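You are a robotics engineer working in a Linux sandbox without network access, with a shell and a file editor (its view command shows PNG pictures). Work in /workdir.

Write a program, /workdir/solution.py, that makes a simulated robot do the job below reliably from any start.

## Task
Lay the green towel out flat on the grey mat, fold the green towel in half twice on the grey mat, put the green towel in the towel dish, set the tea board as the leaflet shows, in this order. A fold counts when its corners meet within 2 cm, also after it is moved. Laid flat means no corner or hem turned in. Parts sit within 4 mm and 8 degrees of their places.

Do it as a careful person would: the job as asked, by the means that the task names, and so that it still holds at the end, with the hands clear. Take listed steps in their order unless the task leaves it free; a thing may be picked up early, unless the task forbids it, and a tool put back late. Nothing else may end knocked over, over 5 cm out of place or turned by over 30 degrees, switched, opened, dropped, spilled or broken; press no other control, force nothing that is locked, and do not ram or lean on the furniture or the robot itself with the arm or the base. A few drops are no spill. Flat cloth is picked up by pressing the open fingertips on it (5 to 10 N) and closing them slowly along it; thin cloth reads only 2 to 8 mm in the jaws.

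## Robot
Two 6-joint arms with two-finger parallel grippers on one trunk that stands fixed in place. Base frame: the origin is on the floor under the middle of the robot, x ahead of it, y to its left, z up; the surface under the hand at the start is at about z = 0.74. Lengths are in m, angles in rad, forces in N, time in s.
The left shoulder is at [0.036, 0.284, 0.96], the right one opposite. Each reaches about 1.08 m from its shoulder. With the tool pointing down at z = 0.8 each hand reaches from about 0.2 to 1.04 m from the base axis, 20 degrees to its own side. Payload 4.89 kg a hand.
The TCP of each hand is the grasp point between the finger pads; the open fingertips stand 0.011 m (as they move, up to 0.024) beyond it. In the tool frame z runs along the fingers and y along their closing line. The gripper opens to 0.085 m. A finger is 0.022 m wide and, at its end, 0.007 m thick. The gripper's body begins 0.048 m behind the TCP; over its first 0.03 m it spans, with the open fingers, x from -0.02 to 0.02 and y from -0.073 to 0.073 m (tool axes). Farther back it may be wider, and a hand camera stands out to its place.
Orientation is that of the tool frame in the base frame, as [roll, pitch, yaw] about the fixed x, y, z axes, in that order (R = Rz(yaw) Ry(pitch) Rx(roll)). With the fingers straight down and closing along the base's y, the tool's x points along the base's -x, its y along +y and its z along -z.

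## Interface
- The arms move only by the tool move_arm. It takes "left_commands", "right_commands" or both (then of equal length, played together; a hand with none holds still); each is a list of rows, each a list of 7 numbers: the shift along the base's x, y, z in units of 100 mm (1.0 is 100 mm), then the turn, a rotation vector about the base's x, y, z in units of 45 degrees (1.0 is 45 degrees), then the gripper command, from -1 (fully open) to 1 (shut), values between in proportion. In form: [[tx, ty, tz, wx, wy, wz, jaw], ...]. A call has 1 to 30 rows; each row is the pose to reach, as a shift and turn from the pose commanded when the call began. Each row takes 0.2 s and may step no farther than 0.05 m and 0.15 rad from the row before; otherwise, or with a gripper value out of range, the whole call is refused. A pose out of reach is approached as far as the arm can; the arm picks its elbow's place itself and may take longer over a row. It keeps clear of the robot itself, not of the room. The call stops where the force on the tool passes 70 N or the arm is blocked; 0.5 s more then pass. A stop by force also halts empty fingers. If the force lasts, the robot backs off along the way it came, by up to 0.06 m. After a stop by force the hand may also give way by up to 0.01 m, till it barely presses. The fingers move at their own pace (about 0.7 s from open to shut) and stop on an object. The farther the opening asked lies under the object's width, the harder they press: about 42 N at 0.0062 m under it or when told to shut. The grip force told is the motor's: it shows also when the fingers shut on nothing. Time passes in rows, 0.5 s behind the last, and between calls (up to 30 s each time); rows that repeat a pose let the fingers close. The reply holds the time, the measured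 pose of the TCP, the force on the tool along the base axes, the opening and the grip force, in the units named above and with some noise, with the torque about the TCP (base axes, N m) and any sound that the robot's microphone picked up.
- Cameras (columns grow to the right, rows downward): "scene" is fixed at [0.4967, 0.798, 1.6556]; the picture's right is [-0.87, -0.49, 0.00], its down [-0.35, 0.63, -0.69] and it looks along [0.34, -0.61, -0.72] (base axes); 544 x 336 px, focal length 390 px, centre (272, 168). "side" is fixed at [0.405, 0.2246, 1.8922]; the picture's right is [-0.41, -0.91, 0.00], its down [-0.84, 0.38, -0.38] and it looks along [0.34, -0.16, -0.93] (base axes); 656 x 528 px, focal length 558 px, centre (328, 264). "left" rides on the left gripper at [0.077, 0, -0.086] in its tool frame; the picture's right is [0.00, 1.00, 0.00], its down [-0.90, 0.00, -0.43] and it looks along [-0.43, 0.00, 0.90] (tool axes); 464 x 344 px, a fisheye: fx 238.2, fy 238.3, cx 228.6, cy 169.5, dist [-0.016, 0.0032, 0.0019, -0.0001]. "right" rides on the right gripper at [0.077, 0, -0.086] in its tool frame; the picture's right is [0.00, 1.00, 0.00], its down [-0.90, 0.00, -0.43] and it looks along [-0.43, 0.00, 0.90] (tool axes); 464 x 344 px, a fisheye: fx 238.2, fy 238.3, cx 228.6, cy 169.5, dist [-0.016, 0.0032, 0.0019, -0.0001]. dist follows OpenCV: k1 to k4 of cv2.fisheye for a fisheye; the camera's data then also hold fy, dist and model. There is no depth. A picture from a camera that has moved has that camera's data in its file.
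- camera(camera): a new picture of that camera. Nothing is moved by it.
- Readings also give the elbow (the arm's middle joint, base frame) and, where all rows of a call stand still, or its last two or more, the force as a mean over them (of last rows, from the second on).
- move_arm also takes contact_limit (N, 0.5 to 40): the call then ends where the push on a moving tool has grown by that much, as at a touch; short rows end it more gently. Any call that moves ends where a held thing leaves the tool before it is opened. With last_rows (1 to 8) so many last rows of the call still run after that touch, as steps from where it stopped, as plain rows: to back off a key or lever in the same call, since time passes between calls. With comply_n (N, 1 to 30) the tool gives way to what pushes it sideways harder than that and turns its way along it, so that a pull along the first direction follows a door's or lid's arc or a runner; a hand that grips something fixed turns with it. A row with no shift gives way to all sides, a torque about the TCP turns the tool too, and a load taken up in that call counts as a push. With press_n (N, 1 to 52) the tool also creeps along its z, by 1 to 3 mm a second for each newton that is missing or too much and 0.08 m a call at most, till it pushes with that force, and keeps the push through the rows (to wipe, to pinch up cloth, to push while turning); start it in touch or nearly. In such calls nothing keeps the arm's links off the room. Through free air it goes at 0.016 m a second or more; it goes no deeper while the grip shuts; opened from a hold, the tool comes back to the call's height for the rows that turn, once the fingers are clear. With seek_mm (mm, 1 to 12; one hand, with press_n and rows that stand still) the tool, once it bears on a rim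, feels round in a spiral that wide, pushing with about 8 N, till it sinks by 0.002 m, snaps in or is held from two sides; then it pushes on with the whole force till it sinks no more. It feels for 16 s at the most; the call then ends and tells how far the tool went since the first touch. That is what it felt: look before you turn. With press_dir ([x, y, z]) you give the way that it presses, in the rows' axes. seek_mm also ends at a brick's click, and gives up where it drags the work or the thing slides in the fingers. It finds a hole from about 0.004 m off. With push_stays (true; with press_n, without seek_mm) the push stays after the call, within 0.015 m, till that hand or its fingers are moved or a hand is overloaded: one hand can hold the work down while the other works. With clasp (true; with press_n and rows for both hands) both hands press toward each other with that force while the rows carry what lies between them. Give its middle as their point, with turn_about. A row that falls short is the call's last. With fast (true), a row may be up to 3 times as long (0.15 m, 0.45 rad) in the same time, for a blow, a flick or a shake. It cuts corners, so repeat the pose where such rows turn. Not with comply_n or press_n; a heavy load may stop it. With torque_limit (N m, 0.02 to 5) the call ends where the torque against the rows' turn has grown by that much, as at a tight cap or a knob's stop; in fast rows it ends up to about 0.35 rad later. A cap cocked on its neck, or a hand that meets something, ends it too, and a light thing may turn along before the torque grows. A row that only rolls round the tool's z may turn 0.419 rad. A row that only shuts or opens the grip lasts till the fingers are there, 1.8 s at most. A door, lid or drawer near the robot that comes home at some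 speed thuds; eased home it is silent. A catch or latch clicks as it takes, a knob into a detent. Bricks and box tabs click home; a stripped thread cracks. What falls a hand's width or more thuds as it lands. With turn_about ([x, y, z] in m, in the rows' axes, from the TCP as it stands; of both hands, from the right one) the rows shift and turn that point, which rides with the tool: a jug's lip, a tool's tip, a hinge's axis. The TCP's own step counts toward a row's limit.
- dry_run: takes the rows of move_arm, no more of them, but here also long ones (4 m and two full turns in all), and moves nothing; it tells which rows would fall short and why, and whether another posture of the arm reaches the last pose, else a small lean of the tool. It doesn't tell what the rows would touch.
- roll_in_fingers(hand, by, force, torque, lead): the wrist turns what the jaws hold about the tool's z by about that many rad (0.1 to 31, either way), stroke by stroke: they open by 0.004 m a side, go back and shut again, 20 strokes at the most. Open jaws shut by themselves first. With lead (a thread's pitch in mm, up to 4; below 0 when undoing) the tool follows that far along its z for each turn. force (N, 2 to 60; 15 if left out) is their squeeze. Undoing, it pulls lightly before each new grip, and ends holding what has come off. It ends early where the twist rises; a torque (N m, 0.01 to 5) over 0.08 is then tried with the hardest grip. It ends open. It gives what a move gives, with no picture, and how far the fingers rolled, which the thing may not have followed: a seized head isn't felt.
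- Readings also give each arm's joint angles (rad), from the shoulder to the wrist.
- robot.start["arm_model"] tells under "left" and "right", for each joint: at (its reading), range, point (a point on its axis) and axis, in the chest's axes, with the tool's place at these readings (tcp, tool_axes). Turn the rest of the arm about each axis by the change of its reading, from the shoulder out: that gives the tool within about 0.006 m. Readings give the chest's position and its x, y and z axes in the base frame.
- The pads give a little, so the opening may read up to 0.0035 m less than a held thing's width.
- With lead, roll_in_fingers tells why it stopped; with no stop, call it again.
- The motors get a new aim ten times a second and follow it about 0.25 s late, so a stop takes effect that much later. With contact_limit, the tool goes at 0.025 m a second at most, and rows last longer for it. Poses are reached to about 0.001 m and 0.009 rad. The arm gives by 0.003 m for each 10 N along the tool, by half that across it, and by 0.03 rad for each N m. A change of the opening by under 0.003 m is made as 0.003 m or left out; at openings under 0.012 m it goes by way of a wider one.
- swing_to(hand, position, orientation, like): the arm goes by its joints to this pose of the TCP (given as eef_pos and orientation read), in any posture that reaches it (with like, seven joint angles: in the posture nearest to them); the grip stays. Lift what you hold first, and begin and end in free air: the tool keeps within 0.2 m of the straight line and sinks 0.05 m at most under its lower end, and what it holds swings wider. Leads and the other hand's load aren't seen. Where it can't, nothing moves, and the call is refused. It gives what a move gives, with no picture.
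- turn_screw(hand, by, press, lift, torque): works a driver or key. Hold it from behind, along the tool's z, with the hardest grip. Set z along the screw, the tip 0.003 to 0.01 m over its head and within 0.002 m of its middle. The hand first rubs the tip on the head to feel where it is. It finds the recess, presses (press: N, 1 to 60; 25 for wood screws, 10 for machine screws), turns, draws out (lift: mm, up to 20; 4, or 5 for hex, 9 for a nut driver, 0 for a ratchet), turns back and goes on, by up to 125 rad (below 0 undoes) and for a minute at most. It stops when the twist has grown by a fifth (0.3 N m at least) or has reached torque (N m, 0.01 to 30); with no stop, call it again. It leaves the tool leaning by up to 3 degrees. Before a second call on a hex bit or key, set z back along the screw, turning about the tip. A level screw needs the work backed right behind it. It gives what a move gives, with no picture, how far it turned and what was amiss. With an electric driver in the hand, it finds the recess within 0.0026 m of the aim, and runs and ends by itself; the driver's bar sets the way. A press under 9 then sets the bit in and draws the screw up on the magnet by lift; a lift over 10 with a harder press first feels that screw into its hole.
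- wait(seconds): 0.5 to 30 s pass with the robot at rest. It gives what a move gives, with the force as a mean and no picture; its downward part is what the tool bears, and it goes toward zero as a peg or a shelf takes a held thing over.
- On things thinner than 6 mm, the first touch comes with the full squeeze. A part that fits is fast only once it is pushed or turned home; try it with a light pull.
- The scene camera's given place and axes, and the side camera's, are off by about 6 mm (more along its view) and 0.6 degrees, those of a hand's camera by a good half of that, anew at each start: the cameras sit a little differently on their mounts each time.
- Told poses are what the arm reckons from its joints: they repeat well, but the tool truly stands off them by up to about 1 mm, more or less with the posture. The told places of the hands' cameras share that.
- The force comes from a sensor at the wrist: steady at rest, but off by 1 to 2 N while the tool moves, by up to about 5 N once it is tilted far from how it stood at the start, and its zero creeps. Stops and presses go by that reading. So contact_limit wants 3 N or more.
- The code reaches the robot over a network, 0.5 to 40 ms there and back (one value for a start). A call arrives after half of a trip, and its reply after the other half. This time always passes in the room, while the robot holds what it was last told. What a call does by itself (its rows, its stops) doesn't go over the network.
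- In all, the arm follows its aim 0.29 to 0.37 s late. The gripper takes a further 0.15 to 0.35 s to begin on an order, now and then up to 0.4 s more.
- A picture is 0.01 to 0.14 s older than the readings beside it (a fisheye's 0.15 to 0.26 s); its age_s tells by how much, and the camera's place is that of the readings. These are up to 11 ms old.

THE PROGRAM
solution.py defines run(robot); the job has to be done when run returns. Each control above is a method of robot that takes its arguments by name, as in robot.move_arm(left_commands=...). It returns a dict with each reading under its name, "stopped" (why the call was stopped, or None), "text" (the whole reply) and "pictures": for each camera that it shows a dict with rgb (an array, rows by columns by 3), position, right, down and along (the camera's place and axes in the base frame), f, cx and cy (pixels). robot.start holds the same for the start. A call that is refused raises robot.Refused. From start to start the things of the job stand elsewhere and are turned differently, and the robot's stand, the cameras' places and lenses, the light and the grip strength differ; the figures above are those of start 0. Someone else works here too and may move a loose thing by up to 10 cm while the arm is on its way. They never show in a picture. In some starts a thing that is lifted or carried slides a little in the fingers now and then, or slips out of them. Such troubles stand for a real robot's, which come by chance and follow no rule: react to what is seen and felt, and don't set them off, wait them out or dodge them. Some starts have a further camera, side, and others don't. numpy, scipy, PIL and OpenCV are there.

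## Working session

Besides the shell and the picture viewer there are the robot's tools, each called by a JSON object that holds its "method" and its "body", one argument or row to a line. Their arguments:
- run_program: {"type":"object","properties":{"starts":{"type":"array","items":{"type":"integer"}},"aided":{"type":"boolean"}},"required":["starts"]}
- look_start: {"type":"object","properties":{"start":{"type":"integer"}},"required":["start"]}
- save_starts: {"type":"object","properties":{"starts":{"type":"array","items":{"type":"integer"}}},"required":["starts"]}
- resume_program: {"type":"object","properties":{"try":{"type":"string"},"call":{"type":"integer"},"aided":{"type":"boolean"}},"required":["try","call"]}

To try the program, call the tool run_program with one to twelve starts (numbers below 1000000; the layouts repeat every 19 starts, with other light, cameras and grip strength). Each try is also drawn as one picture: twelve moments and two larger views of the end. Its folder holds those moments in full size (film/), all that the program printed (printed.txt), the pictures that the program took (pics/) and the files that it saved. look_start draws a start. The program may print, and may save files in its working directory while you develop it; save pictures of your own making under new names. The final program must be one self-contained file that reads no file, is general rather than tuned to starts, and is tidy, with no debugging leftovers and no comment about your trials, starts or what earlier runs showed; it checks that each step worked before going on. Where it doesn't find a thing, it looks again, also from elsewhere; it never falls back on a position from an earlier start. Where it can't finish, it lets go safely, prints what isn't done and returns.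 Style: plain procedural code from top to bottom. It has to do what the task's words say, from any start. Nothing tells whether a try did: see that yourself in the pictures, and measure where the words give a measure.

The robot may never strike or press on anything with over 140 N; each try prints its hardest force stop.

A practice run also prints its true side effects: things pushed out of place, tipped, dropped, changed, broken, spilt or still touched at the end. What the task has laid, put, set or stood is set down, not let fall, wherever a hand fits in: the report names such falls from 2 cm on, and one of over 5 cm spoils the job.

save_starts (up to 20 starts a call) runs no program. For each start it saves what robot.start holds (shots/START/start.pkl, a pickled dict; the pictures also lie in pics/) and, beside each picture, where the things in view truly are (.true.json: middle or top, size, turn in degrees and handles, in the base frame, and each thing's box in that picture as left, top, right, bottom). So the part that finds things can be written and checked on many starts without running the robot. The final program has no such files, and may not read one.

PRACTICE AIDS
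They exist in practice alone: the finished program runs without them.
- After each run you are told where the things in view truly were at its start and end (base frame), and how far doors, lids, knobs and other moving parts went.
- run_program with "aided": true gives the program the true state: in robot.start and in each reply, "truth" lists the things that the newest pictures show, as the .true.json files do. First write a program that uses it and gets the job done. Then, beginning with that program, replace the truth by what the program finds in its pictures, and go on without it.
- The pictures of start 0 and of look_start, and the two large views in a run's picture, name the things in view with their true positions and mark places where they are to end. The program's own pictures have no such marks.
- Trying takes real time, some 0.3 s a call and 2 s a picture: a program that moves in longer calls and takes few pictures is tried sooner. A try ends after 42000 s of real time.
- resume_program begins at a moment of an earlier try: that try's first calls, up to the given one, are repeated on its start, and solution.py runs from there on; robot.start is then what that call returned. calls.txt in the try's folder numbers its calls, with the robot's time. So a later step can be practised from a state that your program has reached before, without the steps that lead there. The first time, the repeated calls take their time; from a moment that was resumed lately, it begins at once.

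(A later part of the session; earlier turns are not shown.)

```bash
cd /workdir && cat dev/fake.py dev/stub.py dev/off.py dev/state.py dev/sv.py dev/mv.py dev/zoom.py dev/sm.py lg.sh; ls runs | tail -15; cat dev/old/f2.py
```

```text
"""Kinematic stand-in for the robot: runs solution.py offline to catch errors in paths."""
import sys, pickle, json, glob, os, numpy as np
from scipy.spatial.transform import Rotation as Rot
def segd(a,b,c,d):
    t=np.linspace(0,1,9)[:,None]; return np.linalg.norm((a+(b-a)*t)[:,None]-(c+(d-c)*t)[None],axis=-1).min()
class Fake:
    class Refused(Exception): pass
    def __init__(s, i, g, t0=None):
        s.start = pickle.load(open(f'/workdir/shots/{i}/start.pkl','rb')); s.g=g
        th={}
        for f in glob.glob(f'/workdir/shots/{i}/pics/*.true.json'):
            for t in json.load(open(f))['things']: th[(t['name'],str(t.get('centre',t.get('top'))))]=t
        s.start['truth']=list(th.values()); s.now=dict(s.start); s.held=None; s.gap=(9,); s.spare={'left':(9,),'right':(9,)}; s.n=0
    def caps(s,h,p,R):
        k=s.g['links'](h,p,R); b=np.array([.06,.42 if h=='left' else -.42,.96]); m=k['end']+k['across']*.134
        s.spare[h]=min(s.spare[h],(round(k['spare'],3),s.n))
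        return [(b,k['elbow'],.06),(k['elbow'],k['end'],.05),(k['end'],m,.05),(m,k['wrist'],.05),(k['wrist'],p-.06*R[:,2],.045),(p-.06*R[:,2],p,.012)]
    def move_arm(s, **k):
        n=dict(s.now); s.n+=1; P={}
        N=len(k.get('left_commands') or k.get('right_commands'))
        for h in ('left','right'):
            rows=k.get(h+'_commands'); p0=np.array(n[h+'_eef_pos']); R0=Rot.from_euler('xyz',n[h+'_orientation'])
            P[h]=[(p0,R0.as_matrix())]*N
            if rows:
                a=np.array([[0]*7]+rows,float); f=3 if k.get('fast') else 1
                assert len(rows)<=30 and np.linalg.norm(np.diff(a[:,:3],axis=0),axis=1).max()<=0.5*f
                P[h]=[(p0+r[:3]*.1,(Rot.from_rotvec(r[3:6]*np.pi/4)*R0).as_matrix()) for r in a[1:]]
                n[h+'_eef_pos']=P[h][-1][0].round(4).tolist()
                n[h+'_orientation']=Rot.from_matrix(P[h][-1][1]).as_euler('xyz').tolist()
                n[h+'_gripper_width']=max(0.0015,(1-a[-1,6])*.0425); n['time_s']=s.now['time_s']+.2*len(rows)+.5
                if a[-1,6]>.9 and s.now[h+'_gripper_width']>0.01: s.held=h
        for l,r in zip(P['left'],P['right']):
            A,B=s.caps('left',*l),s.caps('right',*r)
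            s.gap=min(s.gap,min((round(segd(a[0],a[1],b[0],b[1])-a[2]-b[2],3),s.n,i,j) for i,a in enumerate(A) for j,b in enumerate(B)))
        if s.gap[0]<0.012 and s.gap[1]==s.n:
            import traceback; print('   gap',s.gap,[f.line[:50] for f in traceback.extract_stack()[2:-2]][:2],np.round(l[0],3),np.round(r[0],3))
        if s.gap[0]<0.012: s.gap=(9,)
        if s.held:
            p=np.array(n[s.held+'_eef_pos'])
            for t in n['truth']:
                if t['name']=='green towel': t['own_corners']=(np.array([[0,0,-(.41 if p[2]>1.35 else .16)],[.05,0,-.15],[0,.05,-.1],[0,0,0]])+p).tolist()
        s.now=n; return n
    def camera(s, camera): return s.now
    def wait(s, seconds): return s.now
if __name__=='__main__':
    os.makedirs('/tmp/fake',exist_ok=True); os.chdir('/tmp/fake')
    for i in map(int,sys.argv[1:]):
        if os.path.exists('log.txt'): os.remove('log.txt')
        g={}; exec(compile(open('/workdir/solution.py').read(),'solution.py','exec'),g); r=Fake(i,g); g['_fake']=r
        if os.path.exists('/workdir/dev/stub.py'): exec(open('/workdir/dev/stub.py').read(),g)
        try: g['run'](r); print(i,'ok',round(r.now['time_s']),'gap',[float(x) for x in r.gap],'spare',{h:[float(x) for x in v] for h,v in r.spare.items()})
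        except Exception as e:
            import traceback; print(i,repr(e),[f.line[:70] for f in traceback.extract_tb(e.__traceback__)[1:4]]); print(open('log.txt').read().split('\n')[-2][:300])
import json as _j, glob as _g
_st={"k":0}
_my=truth("grey mat",_fake.start)[0]["top"][1]
def shot(cam,name=""): _st["name"]=name; return name
def snap(*a): pass
def find_mat(p,c): return V(.81,_my,0),0.0
def find_dish(p,c): return V(.885,_my-.343,0),0.0
def find_board(p,c): return V(.67,.113 if which() in (1,4) else _my-.315,0),1.6
def calibrate(p,m,y): return np.zeros(6),m,y
def towel_mask(pic,c,half,z):
    t=truth("green towel",_fake.start)[0]["centre"]; X,Y=np.meshgrid(*[np.arange(-half,half,.001)]*2)
    return np.hypot(X+c[0]-t[0],Y+c[1]-t[1])<.07
def hanging_tip(pics,top):
    _st["k"]+=1
    return top-[0,0,(.3 if top[1]<_my-.2 and top[0]>.72 else .33 if _st["k"]<4 and _st.get("twice") else .42)]
_st["twice"]=True
def outline(pic, c, **k):
    x,y=.77,_my-.01; way=1
    if pic=="triangle":
        A=V(0.60,_my-0.2); P=[A,A+0.3*flat(1.36-.78)[:2],A+.424*flat(1.36)[:2]]
    elif pic=="walk":
        _st["w"]=_st.get("w",-1)+1; n=_st["w"]; y=S["lane"]; a=min(.94,.82+.05*((n+1)//2)); b=min(.94,.821+.05*(n//2))
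        P=[V(.62,y-.158),V(a,y-.158),V(b,y+.158),V(.62,y+.158)]
    else:
        x0,x1,y0,y1={"over":(.55,.81,y-.158,y+.158),"flat":(x-.158,x+.158,y-.158,y+.158),"one":(.607,.771,S["lane"]-.158,S["lane"]+.158),"two":(.615,.778,S["edge"]+.01,S["edge"]+.172)}[pic.replace("tugged","one")]
        P=[V(x0,y0),V(x1,y0),V(x1,y1),V(x0,y1)]
    n=len(P)
    return np.concatenate([np.linspace(P[i],P[(i+1)%n],int(np.linalg.norm(P[i]-P[(i+1)%n])*1000),endpoint=False) for i in range(n)])
def width(h): return max(0.003,S["now"][h+"_gripper_width"])
_T=Trouble
class Trouble(Exception):
    def __init__(s,*a):
        import traceback; print(a,[f.line[:60] for f in traceback.extract_stack()[2:-2]]); print(open('log.txt').read().split('\n')[-2][:300])
def hem_at(*a): return 0.0
import sys, pickle, glob, json
sys.path.insert(0,'/workdir'); sys.path.insert(0,'/workdir/dev')
from lib import *
from montage import montage
class FR: pass
def load_start(i):
    r=FR(); r.start=pickle.load(open(f'/workdir/shots/{i}/start.pkl','rb')); begin(r); return r.start
def tri(obs):
    A=np.zeros((3,3)); b=np.zeros(3)
    for pic,uv in obs:
        d=rays(pic,uv); M=np.eye(3)-np.outer(d,d); A+=M; b+=M@pic['position']
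    return np.linalg.solve(A,b)
def L(f): return pickle.load(open(f,'rb'))
def bgr(p): return np.ascontiguousarray(p['rgb'][...,::-1])
def T(p,name): return [t for t in (p.get('truth') or []) if t['name']==name]
def topview(p,x0,x1,y0,y1,res=0.001,z=0.742):
    X,Y=np.meshgrid(np.arange(x1,x0,-res),np.arange(y1,y0,-res),indexing='ij')
    uv=project(p,np.stack([X,Y,np.full_like(X,z)],-1)).astype(np.float32)
    return cv2.remap(bgr(p),uv[...,0],uv[...,1],cv2.INTER_CUBIC)
def marked(p):
    im=bgr(p).copy()
    for t in T(p,'green towel'):
        for c in t['own_corners']: cv2.circle(im,tuple(project(p,c).astype(int)),4,(0,0,255),1)
    return im
def top(p,my,res=0.001):
    q=dict(p); q['rgb']=marked(p)[...,::-1]
    return topview(q,0.56,1.08,my-0.26,my+0.26,res)
MY={i:0.37 for i in range(19)}; MY.update({6:.27,8:.27,7:.47,12:.47,9:.42,17:.42,16:.32})
log=lambda *a:print(*a)
exec(open('/workdir/dev/see.py').read())
def show(p,my,res=0.0014,half=0.28,z=0.742,cx=0.81):
    """top view (x up, y left) with outline, vertices (yellow) and true corners (red)"""
    im=topview(p,cx-half,cx+half,my-half,my+half,res,z)
    px=lambda q:(int(round((my+half-q[1])/res)),int(round((cx+half-q[0])/res)))
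    try:
        rim=outline(p,(cx,my),z)
        for v in vertices(rim):
            cv2.circle(im,px(v['p']),2,(0,255,255),-1); cv2.putText(im,'%d'%np.degrees(v['angle']),px(v['p']+[.005,-.005,0]),0,0.35,(0,255,255),1)
        cv2.putText(im,'%.3f'%(cv2.contourArea(rim.astype(np.float32))/0.09),(3,im.shape[0]-6),0,0.5,(255,255,255),1)
    except Exception as e: print(e)
    for t in T(p,'green towel'):
        for c in t['own_corners']: cv2.circle(im,px(c),4,(0,0,255) if c[2]<0.752 else (255,0,255),1)
    return im
def crop(p,size=300):
    im=marked(p); t=T(p,'green towel')
    if t:
        uv=project(p,np.array(t[0]['own_corners'])); c=(uv.min(0)+uv.max(0))/2; h=max(60,(uv.max(0)-uv.min(0)).max()*0.7); k=size/2/h
        im=cv2.warpAffine(im,np.array([[k,0,size/2-c[0]*k],[0,k,size/2-c[1]*k]]),(size,size),flags=cv2.INTER_CUBIC)
    return im
def K(run,s,name): return [L(f) for f in sorted(glob.glob(f'/workdir/runs/{run}_start{s}/k*{name}.pkl'))]
"""state.py RUN STARTS... : prints code that restores the calibration of these tries"""
import sys, pickle, glob, re, numpy as np
run=sys.argv[1]; out={}
for s in sys.argv[2:]:
    d=f'/workdir/runs/{run}_start{s}'; st={}
    for h in ('left','right'):
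        p=pickle.load(open(sorted(glob.glob(d+f'/k*_{h}_*.pkl'))[-1],'rb')); st[h]=p['fix'].round(5).tolist(); st['mat']=p['mat'].round(4).tolist()
    m=re.search(r'^board \[\s*(\S+)\s+(\S+).*\] (\S+) (\S+)',open(d+'/log.txt').read(),re.M)
    y,a=float(m[2]),float(m[3]); st['edge']=round(float(max(st['mat'][1]-.195,y+abs(np.sin(a))*.088+abs(np.cos(a))*.069+.03)),3)
    st['sig']=[t for f in sorted(glob.glob(d+'/k*.pkl')) for t in (pickle.load(open(f,'rb'))['truth'] or []) if t['name']=='tea board'][0]; st['sig']=st['sig'].get('centre') or st['sig'].get('middle')
    out[int(s)]=st
print('_STATE =',out)
print('''def restore():
    t = truth("tea board", S["robot"].camera(camera="scene"))[0]; n = min(_STATE, key=lambda k: np.linalg.norm(V(*_STATE[k]["sig"]) - (t.get("centre") or t.get("middle")))); log("start", n); S["n"] = n
    st = _STATE[n]; S["front"] = st["mat"][0] - 0.243; S["lane"] = max(st["mat"][1] - 0.03, st["edge"] + TOWEL / 2); S["mat"] = V(*st["mat"]); S["edge"] = st["edge"]; S["fix"] = {h: V(*st[h]) for h in HANDS}
''')
import sys,re
exec(open('/workdir/dev/off.py').read())
run,s,pat=sys.argv[1:4]; n=int(sys.argv[4]) if len(sys.argv)>4 else 4
ims=[]
for f in sorted(glob.glob(f'/workdir/runs/{run}_start{s}/k*.pkl')):
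    name=f.split('/')[-1][5:-4]
    if not re.search(pat,name): continue
    p=L(f); im=bgr(p) if name.startswith(('left','right')) else crop(p,300)
    im=cv2.resize(im,(300,222),interpolation=cv2.INTER_AREA) if name.startswith(('left','right')) else im[39:261]
    cv2.putText(im,name,(3,12),0,0.45,(0,255,255),1); ims.append(im)
while len(ims)%n: ims.append(ims[0]*0)
cv2.imwrite('/workdir/v/a.png',np.vstack([np.hstack(ims[i:i+n]) for i in range(0,len(ims),n)]))
"""mv.py regex cols w dir... : pictures of several tries, one row group a try"""
import sys,re
exec(open('/workdir/dev/off.py').read())
pat,n,w=sys.argv[1],int(sys.argv[2]),int(sys.argv[3]); h=w*344//464; ims=[]
for d in sys.argv[4:]:
    for f in sorted(glob.glob(f'/workdir/runs/{d}/k*.pkl')):
        name=f.split('/')[-1][5:-4]
        if not re.search(pat,name) or not name.startswith(('left','right')): continue
        im=cv2.resize(bgr(L(f)),(w,h),interpolation=cv2.INTER_AREA)
        cv2.putText(im,d.replace('_start',' ')+' '+name,(3,12),0,0.45,(0,255,255),1); ims.append(im)
    if '--' not in pat:
        while len(ims)%n: ims.append(ims[0]*0)
while len(ims)%n: ims.append(ims[0]*0)
cv2.imwrite('/workdir/v/a.png',np.vstack([np.hstack(ims[i:i+n]) for i in range(0,len(ims),n)]))
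"""zoom.py regex cols dir... : enlarged, brightened middles of saved pictures"""
import pickle,glob,cv2,sys,re,numpy as np
ims=[]
for d in sys.argv[3:]:
    for f in sorted(glob.glob(f'/workdir/runs/{d}/k*.pkl')):
        if not re.search(sys.argv[1],f.split('/')[-1]): continue
        c=pickle.load(open(f,'rb'))['rgb'][110:290,120:340,::-1].astype(np.float32)
        c=cv2.resize(np.clip((c/255)**0.6*290,0,255).astype(np.uint8),None,fx=1.6,fy=1.6,interpolation=cv2.INTER_CUBIC)
        cv2.putText(c,d[4:]+' '+f.split('/')[-1][:-4],(2,14),0,0.45,(0,255,255)); ims.append(c)
n=int(sys.argv[2]); ims+=[ims[0]*0]*(-len(ims)%n)
cv2.imwrite('/workdir/v/a.png',np.vstack([np.hstack(ims[i:i+n]) for i in range(0,len(ims),n)]))
"""sm.py RUN : one line a stage for each start"""
import sys,glob,re,ast,numpy as np
for d in sorted(glob.glob(f'/workdir/runs/{sys.argv[1]}_start*'),key=lambda d:int(d.split('start')[1])):
    out=[]; n=0
    for l in open(d+'/log.txt'):
        m=re.match(r'\s+towel (\w+) open (\S+) own (\[.*\]\]) top (\S+)',l)
        if m:
            o=np.array(ast.literal_eval(m[3])); D=np.sort(np.linalg.norm(o[:,None]-o,axis=-1)[np.triu_indices(4,1)])
            if m[1]=='walk': n+=1; last=m[2]; first=m[2] if n==1 else first
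            if m[1]=='one': out.append('one %d'%(D[1]*1000))
            if m[1] in ('two','dish','carried','hung','final'): out.append('%s %d'%(m[1],D[-1]*1000))
        if l.startswith('FLAT'): out.append('walks %d open %s %s'%(n,last,l[5:].strip().replace('0.','.')))
        if l.startswith('TROUBLE'): out.append(l.strip()[:70])
        if l.startswith('RESULT') and n: out.append(re.sub(r"[{}' ]|0\.00","",l[8:].strip()))
    print(d.split('start')[1],'|'.join(out))
#!/bin/bash
# lg.sh run "starts" pattern : compact log lines
for s in $2; do echo "== $s"; grep -E "$3" /workdir/runs/$1_start$s/log.txt | sed -E 's/F\[[^]]*\]//g; s/ wall=[0-9]+//; s/([0-9]\.[0-9]{3})[0-9]+(,|\])/\1\2/g; s/  +/ /g; s/0\./\./g' | cut -c1-${4:-170}; done
060_start5
060_start6
060_start7
060_start8
060_start9
061_start0
061_start1
061_start12
061_start13
061_start16
061_start3
061_start4
061_start6
061_start7
061_start9
def hem_at(pic, place, ahead):
    """How far ahead of that place the towel's outline begins."""
    steps = np.arange(-0.015, 0.022, 0.0002)
    points = lifted(place, TOP + 0.001) + np.linspace(-0.025, 0.025, 26)[:, None, None] * np.cross(UP, ahead) + steps[:, None] * ahead
    green = ndimage.gaussian_filter1d(greenness(sample(pic["rgb"], project(pic, points)).mean(0)), 2)
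    return steps[np.argmax(green > (np.median(green[:25]) + np.median(green[-25:])) / 2)]


def bare_margin(hem, ahead):
    """The left hand pushes the upper hem back until a strip of the lower one shows, and stays. Gives the place of the lower hem."""
    R = tool(angle(ahead), -0.45, angle(ahead))
    go("left", *[resting(lifted(hem + 0.04 * ahead, TOP + z), R, 0.04) for z in (0.07, 0.015)], hold=1)
    go("left", resting(lifted(hem + 0.04 * ahead, TOP + 0.004), R, 0.04), step=0.008)
    go("left", (None,), hold=2, **pressing(6))
    stroke, before = 0.0135, hem_at(shot("left", "pressed"), hem, ahead)
    for _ in range(3):
        go("left", (pose("left")[0] + stroke * ahead,), step=0.005, hold=2, **pressing(6))
        now = hem_at(shot("left", "tugged"), hem, ahead)
        log("   hem", round(before, 4), round(now, 4))
        stroke, before = now - before, now
        if stroke < 0.0015:
            break
    return hem + now * ahead


def fold_two(corners):
    """The hands pinch the middle of the crease and of the lower hem, turn the hanging towel by a quarter and draw it on."""
    across = unit(corners[3] + corners[2] - corners[1] - corners[0])
    ahead = np.cross(across, UP)
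    ends = {"right": bare_margin((corners[0] + corners[3]) / 2, ahead) + 0.001 * ahead, "left": (corners[1] + corners[2]) / 2 - 0.009 * ahead}
    least = {"right": 0.55, "left": 0.0}
    jobs = {h: grip(h, ends[h], across, angle(ahead), least[h]) for h in HANDS}
    go("right", resting(lifted(ends["right"] - 0.09 * ahead, TOP + 0.1), jobs["right"][2], 0.04))
    stand({"right": jobs["right"]}, 0.04)
    snap("right", "stood")
    go("left", (pose("left")[0] + 0.02 * UP + 0.01 * ahead,), (pose("left")[0] + 0.05 * UP + 0.09 * ahead,))
    stand({"left": jobs["left"]}, 0.04)
    move(left=(None,), right=(None,), hold=2, **pressing(7))
    gather(HANDS, 0.04)
    snap("right", "lifted")
    if not all(map(holds, HANDS)):
        raise Trouble("the folded towel's middle line could not be pinched")
    half, middle = np.linalg.norm(ends["left"] - ends["right"]) / 2 - 0.001, (ends["left"] + ends["right"]) / 2
    goal = V(S["mat"][0] - 0.13, S["edge"] + 0.015 + half, 0)
    move(**{h: [tips(h, middle + (goal - middle) * t + k * half * flat(yaw) + (TOP + 0.175) * UP, yaw, least=least[h])
                for t in (0, 0.25, 0.5, 0.75, 1) for yaw in [angle(ahead) * (1 - t) + np.pi / 2 * t]]
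            for h, k in zip(HANDS, (1, -1))}, step=0.03, spin=0.1)
    draw_over_edge({"left": goal[1] + half, "right": goal[1] - half}, dict.fromkeys(HANDS, np.pi / 2), least["right"])


def carry(corners, dish):
    """Each hand straddles a near corner of the folded towel. They set its crease down at the dish's far side and lay it in."""
    across = unit(corners[3] - corners[0])
    ahead = np.cross(across, UP)
    sides = {"left": 1, "right": -1}
    inward = {h: unit(ahead - k * across) for h, k in sides.items()}
    ends = {"left": corners[3] + 0.028 * inward["left"], "right": corners[0] + 0.028 * inward["right"]}
    stand({h: grip(h, ends[h], np.cross(UP, inward[h]), angle(inward[h])) for h in HANDS}, 0.084)
    advance = {"left": 0.0 * inward["left"], "right": 0.01 * inward["right"]}
    gather(HANDS, 0.084, lift=0.02, advance=advance)
    ends = {h: ends[h] + advance[h] for h in HANDS}
    snap("left", "lifted"); snap("right", "lifted")
    if not all(map(holds, HANDS)):
        raise Trouble("the folded towel could not be pinched")
    middle = (corners[0] + corners[3]) / 2 + 0.022 * ahead
    held = {h: turn(UP, -angle(ahead)) @ (ends[h] - middle) for h in HANDS}

    def both(way, opening=0.0):
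        return {h: [tips(h, lifted(p, TOP + z) + held[h], -k * np.pi / 4, opening, level=0.3) for p, z in way] for h, k in sides.items()}

    def at(*way):
        return [(dish + [x, 0, 0], z) for x, z in way]

    move(**both([(middle + 0.06 * ahead, 0.1), (middle + 0.11 * ahead, 0.175)] + at((0.075, 0.175), (0.075, 0.14))), step=0.025, hold=2)
    snap("left", "carried"); snap("right", "carried")
    move(**both(at((0.065, 0.12), (0.01, 0.07), (-0.04, 0.022), (-0.06, 0.008))), step=0.018, hold=1)
    snap("left", "dish_placed"); snap("right", "dish_placed")
    move(**{h: (None, None, 0.035) for h in HANDS}, hold=4)
    move(left=above("left", 0.86), right=above("right", 0.86))
    go("right", *park_right())
    go("left", (lifted(dish, 0.94) + [-0.03, 0.04, 0], tool(0, 0.35, -0.3), 0.085), hold=2)
    snap("left", "dish")
```

```bash
cd /workdir && ls runs/061_start3* ; cat runs/061_start16/log.txt | cut -c1-260 | tail -50
```

```text
calls.txt
film
film.png
k001_left_cal.pkl
k002_left_cal.pkl
k003_left_cal.pkl
k004_right_cal.pkl
k005_right_cal.pkl
k006_right_cal.pkl
k007_right_heap.pkl
k008_right_heap.pkl
k009_left_hang.pkl
k010_left_hang.pkl
k011_left_hang.pkl
k012_right_hang.pkl
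k013_right_hang.pkl
k014_right_hang.pkl
k015_left_triangle.pkl
k016_left_sheet.pkl
k017_left_laid.pkl
k018_left_walk.pkl
k019_left_walk.pkl
k020_left_walk.pkl
k021_left_walk.pkl
k022_left_walk.pkl
k023_left_walk.pkl
k024_left_hung.pkl
k025_left_placed.pkl
k026_left_pressed.pkl
k027_left_one.pkl
k028_left_margin.pkl
k029_left_hem.pkl
log.txt
pics
printed.txt
solution.py
   towel hang open 0.1 own [[0.689, 0.21, 1.512], [0.715, 0.136, 1.22], [0.675, 0.171, 1.062], [0.729, 0.165, 1.209]] top 1.512 spread 0.452 k14
TIP r [0.678 0.171 1.066] len 0.424 [ 0.003 -0.     0.004] lowest 1.062
corner t=94.7 wall=245  | l [0.6809, 0.2025, 1.5444] F[-1.3, -1.2, 0.1] w=0.0023 | r [0.6742, 0.1695, 1.1175] F[0.1, 1.7, 1.3] w=0.0017
triangle t=102.3 wall=269  | l [0.7024, 0.5285, 0.8408] F[0.1, -1.4, -0.3] w=0.0023 | r [0.6106, 0.1005, 0.8002] F[0.8, 0.9, 1.2] w=0.0017
   towel triangle open 0.49 own [[0.646, 0.538, 0.743], [0.83, 0.29, 0.742], [0.609, 0.092, 0.799], [0.818, 0.276, 0.743]] top 0.811 spread 0.451 k15
   share l 0.88 F6.5 rise0.0 z0.7435 lean0.00
   share l 0.31 F6.1 rise-0.5 z0.7435 lean0.00
RESULT {'l': 0.0033}
stretched t=134.4 wall=370 stopped in row 3 (left hand): the force on the tool changed  | l [0.7951, 0.4594, 1.0912] F[-0.7, -1.8, -0.1] w=0.0026 | r [0.7943, 0.1624, 1.091] F[0.8, 3.4, 1.2] w=0.0017
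span 0.29100107743912307 [0.8443717  0.16154778 0.741     ]
   towel sheet open 0.14 own [[0.845, 0.481, 0.773], [0.864, 0.464, 1.029], [0.847, 0.156, 1.069], [0.829, 0.165, 0.774]] top 1.069 spread 0.440 k16
laid t=141.9 wall=401  | l [0.5267, 0.4523, 0.7511] F[-0.3, -0.8, 0.0] w=0.0026 | r [0.5367, 0.1615, 0.746] F[0.7, 1.0, 0.7] w=0.0017
   towel laid open 0.86 own [[0.811, 0.461, 0.742], [0.557, 0.466, 0.736], [0.54, 0.155, 0.747], [0.778, 0.144, 0.743]] top 0.753 spread 0.409 k17
   towel walk open 0.76 own [[0.811, 0.46, 0.742], [0.548, 0.468, 0.67], [0.555, 0.166, 0.645], [0.779, 0.144, 0.743]] top 0.747 spread 0.405 k18
   walk 1 lag 0.159 0.127 hem 0.317 [ 0.064 -0.028  0.   ]
   towel walk open 0.9 own [[0.828, 0.44, 0.742], [0.546, 0.414, 0.691], [0.539, 0.109, 0.724], [0.843, 0.123, 0.743]] top 0.747 spread 0.440 k19
   walk 2 lag 0.096 0.111 hem 0.316 [0.047 0.02  0.   ]
   towel walk open 0.97 own [[0.875, 0.456, 0.742], [0.559, 0.447, 0.744], [0.553, 0.142, 0.743], [0.856, 0.139, 0.743]] top 0.75 spread 0.450 k20
   walk 1 lag 0.082 0.064 hem 0.315 [ 0.05  -0.019  0.   ]
   towel walk open 1.0 own [[0.894, 0.443, 0.742], [0.578, 0.424, 0.747], [0.593, 0.116, 0.744], [0.904, 0.125, 0.749]] top 0.749 spread 0.444 k21
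   walk 2 lag 0.031 0.045 hem 0.319 [0.047 0.019 0.   ]
   towel walk open 0.96 own [[0.939, 0.456, 0.742], [0.622, 0.447, 0.749], [0.615, 0.143, 0.743], [0.918, 0.139, 0.745]] top 0.752 spread 0.450 k22
   walk 1 lag 0.019 0.001 hem 0.316 [ 0.023 -0.012  0.   ]
flicker t=203.4 wall=494 stopped in row 3 (left hand): the held thing left the tool;  | l [0.9125, 0.1699, 0.8407] F[-0.5, -0.5, 0.3] w=0.0403 | r [0.5399, -0.04, 0.961] F[1.0, 1.4, 1.0] w=0.0409
   towel walk open 1.0 own [[0.943, 0.449, 0.742], [0.626, 0.445, 0.749], [0.627, 0.137, 0.744], [0.941, 0.132, 0.745]] top 0.749 spread 0.444 k23
FLAT 0.319 0.314 blunt 0.005 [-0.026 -0.026  0.   ] 0.0
   share l 0.25 F5.9 rise0.0 z0.7427 lean0.01 r -0.65 F7.6 rise0.0 z0.7457 lean0.16
   share l -0.69 F6.0 rise-0.2 z0.7427 lean0.00 r 0.92 F6.6 rise0.4 z0.7460 lean0.16
   share l -0.63 F5.9 rise0.3 z0.7427 lean0.00 r 0.15 F7.5 rise-0.2 z0.7458 lean0.16
   share l 0.12 F5.9 rise0.6 z0.7427 lean0.01 r 0.28 F5.9 rise-0.3 z0.7458 lean0.16
RESULT {'l': 0.0023, 'r': 0.0023}
   towel hung open 0.1 own [[0.846, 0.441, 0.765], [0.834, 0.436, 0.767], [0.852, 0.138, 0.776], [0.888, 0.153, 0.781]] top 0.933 spread 0.303 k24
   towel placed open 0.47 own [[0.775, 0.443, 0.744], [0.773, 0.44, 0.742], [0.771, 0.126, 0.742], [0.774, 0.127, 0.747]] top 0.763 spread 0.317 k25
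   towel pressed open 0.5 own [[0.775, 0.443, 0.744], [0.773, 0.44, 0.742], [0.771, 0.126, 0.742], [0.775, 0.127, 0.747]] top 0.759 spread 0.317 k26
   towel one open 0.52 own [[0.765, 0.448, 0.743], [0.773, 0.44, 0.742], [0.771, 0.126, 0.742], [0.778, 0.13, 0.747]] top 0.759 spread 0.322 k27
ONE [0.16  0.323 0.008] [[0.619, 0.123], [0.778, 0.125], [0.775, 0.448], [0.615, 0.446]]
   towel margin open 0.52 own [[0.765, 0.448, 0.743], [0.773, 0.44, 0.742], [0.771, 0.126, 0.742], [0.778, 0.13, 0.747]] top 0.759 spread 0.322 k28
   towel hem open 0.52 own [[0.765, 0.448, 0.743], [0.773, 0.44, 0.742], [0.771, 0.126, 0.742], [0.778, 0.13, 0.747]] top 0.759 spread 0.322 k29
   hem [0.7765 0.2862 0.    ] -0.0016
   share l -0.79 F5.7 rise0.0 z0.7476 lean0.51 r -0.01 F5.9 rise0.0 z0.7445 lean0.00
   share l -0.48 F6.1 rise0.5 z0.7473 lean0.50 r -0.55 F6.8 rise0.0 z0.7444 lean0.00
   towel stood open 0.53 own [[0.765, 0.448, 0.743], [0.773, 0.44, 0.742], [0.771, 0.126, 0.742], [0.778, 0.13, 0.747]] top 0.759 spread 0.322 k30
RESULT {'l': 0.0023, 'r': 0.0023}
   towel lifted open 0.47 own [[0.77, 0.423, 0.746], [0.769, 0.437, 0.742], [0.763, 0.131, 0.742], [0.773, 0.148, 0.745]] top 0.785 spread 0.306 k31
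   towel hung open 0.14 own [[0.508, 0.281, 0.699], [0.481, 0.141, 0.628], [0.494, 0.106, 0.624], [0.533, 0.283, 0.703]] top 0.858 spread 0.198 k32
   towel placed open 0.33 own [[0.617, 0.28, 0.744], [0.554, 0.152, 0.735], [0.548, 0.105, 0.737], [0.624, 0.291, 0.742]] top 0.785 spread 0.201 k33
   towel dishlook open 0.35 own [[0.618, 0.28, 0.744], [0.556, 0.15, 0.736], [0.549, 0.104, 0.739], [0.625, 0.29, 0.742]] top 0.783 spread 0.201 k34
dish [ 0.8843717  -0.02395222  0.        ] 6.661338147750939e-16 0.8700504899024963
   towel two open 0.35 own [[0.618, 0.28, 0.744], [0.556, 0.15, 0.736], [0.549, 0.104, 0.739], [0.625, 0.29, 0.742]] top 0.783 spread 0.201 k35
TWO [0.212 0.215 0.059]
```

```bash
cd /workdir && for s in 1 3 4 7 9 12 13; do grep -E "STOPPED" runs/061_start$s/log.txt | sed -E 's/F\[[^]]*\]//g' | cut -c1-420; done; tail -3 runs/061_start3/calls.txt | cut -c1-600; python3 -c "
import pickle
s=pickle.load(open('/workdir/shots/0/start.pkl','rb'))
import pprint; pprint.pprint(s['arm_model']['left'],width=200)"
```

```text
STOPPED t=278.6 wall=744  | l [0.7993, 0.3875, 0.8435]  w=0.0547 | r [0.5668, 0.2292, 0.8919]  w=0.0467 left hand out of reach, approached as far as the arm can: row 6 (row 6: the arm would meet the other arm; short by 0.005 m and 0.017 rad) right hand out of reach, approached as far as the arm can: row 6 (row 6: the arm would meet the other arm; short by 0.026 m and 0.052 rad)
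STOPPED t=256.7 wall=680  | l [0.8002, 0.3311, 0.8435]  w=0.0455 | r [0.5965, 0.2585, 0.872]  w=0.0421 left hand out of reach, approached as far as the arm can: row 7 (row 7: the arm would meet the other arm; short by 0.006 m and 0.035 rad) right hand out of reach, approached as far as the arm can: row 7 (row 7: the arm would meet the other arm; short by 0.037 m and 0.087 rad)
STOPPED t=260.7 wall=687 stopped in row 7 (left hand): the arm was blocked (arm near  | l [0.7904, 0.3655, 0.8425]  w=0.0552 | r [0.565, 0.1854, 0.9028]  w=0.0464 right hand out of reach, approached as far as the arm can: row 6 (row 6: the arm would meet the other arm; short by 0.012 m and 0.017 rad) stops so far: 1
STOPPED t=274.0 wall=757  | l [0.797, 0.4348, 0.8435]  w=0.0568 | r [0.5656, 0.2938, 0.8885]  w=0.0472 left hand out of reach, approached as far as the arm can: row 5 (row 5: the arm would meet the other arm; short by 0.004 m and 0.017 rad)
STOPPED t=283.6 wall=703  | l [0.7961, 0.3819, 0.8431]  w=0.0569 | r [0.5596, 0.2272, 0.8999]  w=0.0475 left hand out of reach, approached as far as the arm can: row 5 (row 5: the arm would meet the other arm; short by 0.005 m and 0.017 rad) right hand out of reach, approached as far as the arm can: row 5 (row 5: the arm would meet the other arm; short by 0.035 m and 0.087 rad)
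STOPPED t=285.2 wall=742  | l [0.7923, 0.4199, 0.8431]  w=0.0597 | r [0.5612, 0.2753, 0.8954]  w=0.0485 left hand out of reach, approached as far as the arm can: row 4 (row 4: the arm would meet the other arm; short by 0.004 m and 0.017 rad)
STOPPED t=266.8 wall=687  | l [0.8037, 0.3399, 0.8446]  w=0.046 | r [0.5996, 0.2598, 0.8717]  w=0.0422 left hand out of reach, approached as far as the arm can: row 7 (row 7: the arm would meet the other arm; short by 0.005 m and 0.017 rad) right hand out of reach, approached as far as the arm can: row 7 (row 7: the arm would meet the other arm; short by 0.036 m and 0.07 rad)
118 253.8 s move_arm
119 253.8 s camera
120 256.7 s move_arm
{'at': [0.17593, 0.05149, 0.0, 1.83731, 1.88775, 1.5701, 0.17488],
 'axis': [[0.0, 0.0, -1.0], [0.1751, 0.9846, 0.0], [0.0, 0.0, 0.0], [0.1751, 0.9846, 0.0], [-0.1751, -0.9846, 0.0], [0.9846, -0.1751, -0.0011], [0.0012, 0.0006, 1.0]],
 'point': [[0.06, 0.42, 0.0], [0.0358, 0.2841, 0.0], [0.0358, 0.2841, 0.0], [0.0803, 0.4093, 0.4244], [0.4469, 0.3441, 0.3018], [0.4247, 0.219, 0.3018], [0.523, 0.2015, 0.2017]],
 'range': [[-2.96706, 2.96706], [-1.65806, 1.95477], [0.0, 0.0], [0.03491, 2.86234], [-1.15192, 4.76475], [-2.96706, 2.96706], [-3.05433, 3.05433]],
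 'slides': [False, False, False, False, False, False, False],
 'tcp': [0.5229, 0.2014, 0.0597],
 'tool_axes': [[-1.0, 0.0011, 0.0012], [0.0011, 1.0, -0.0006], [-0.0012, -0.0006, -1.0]]}
```

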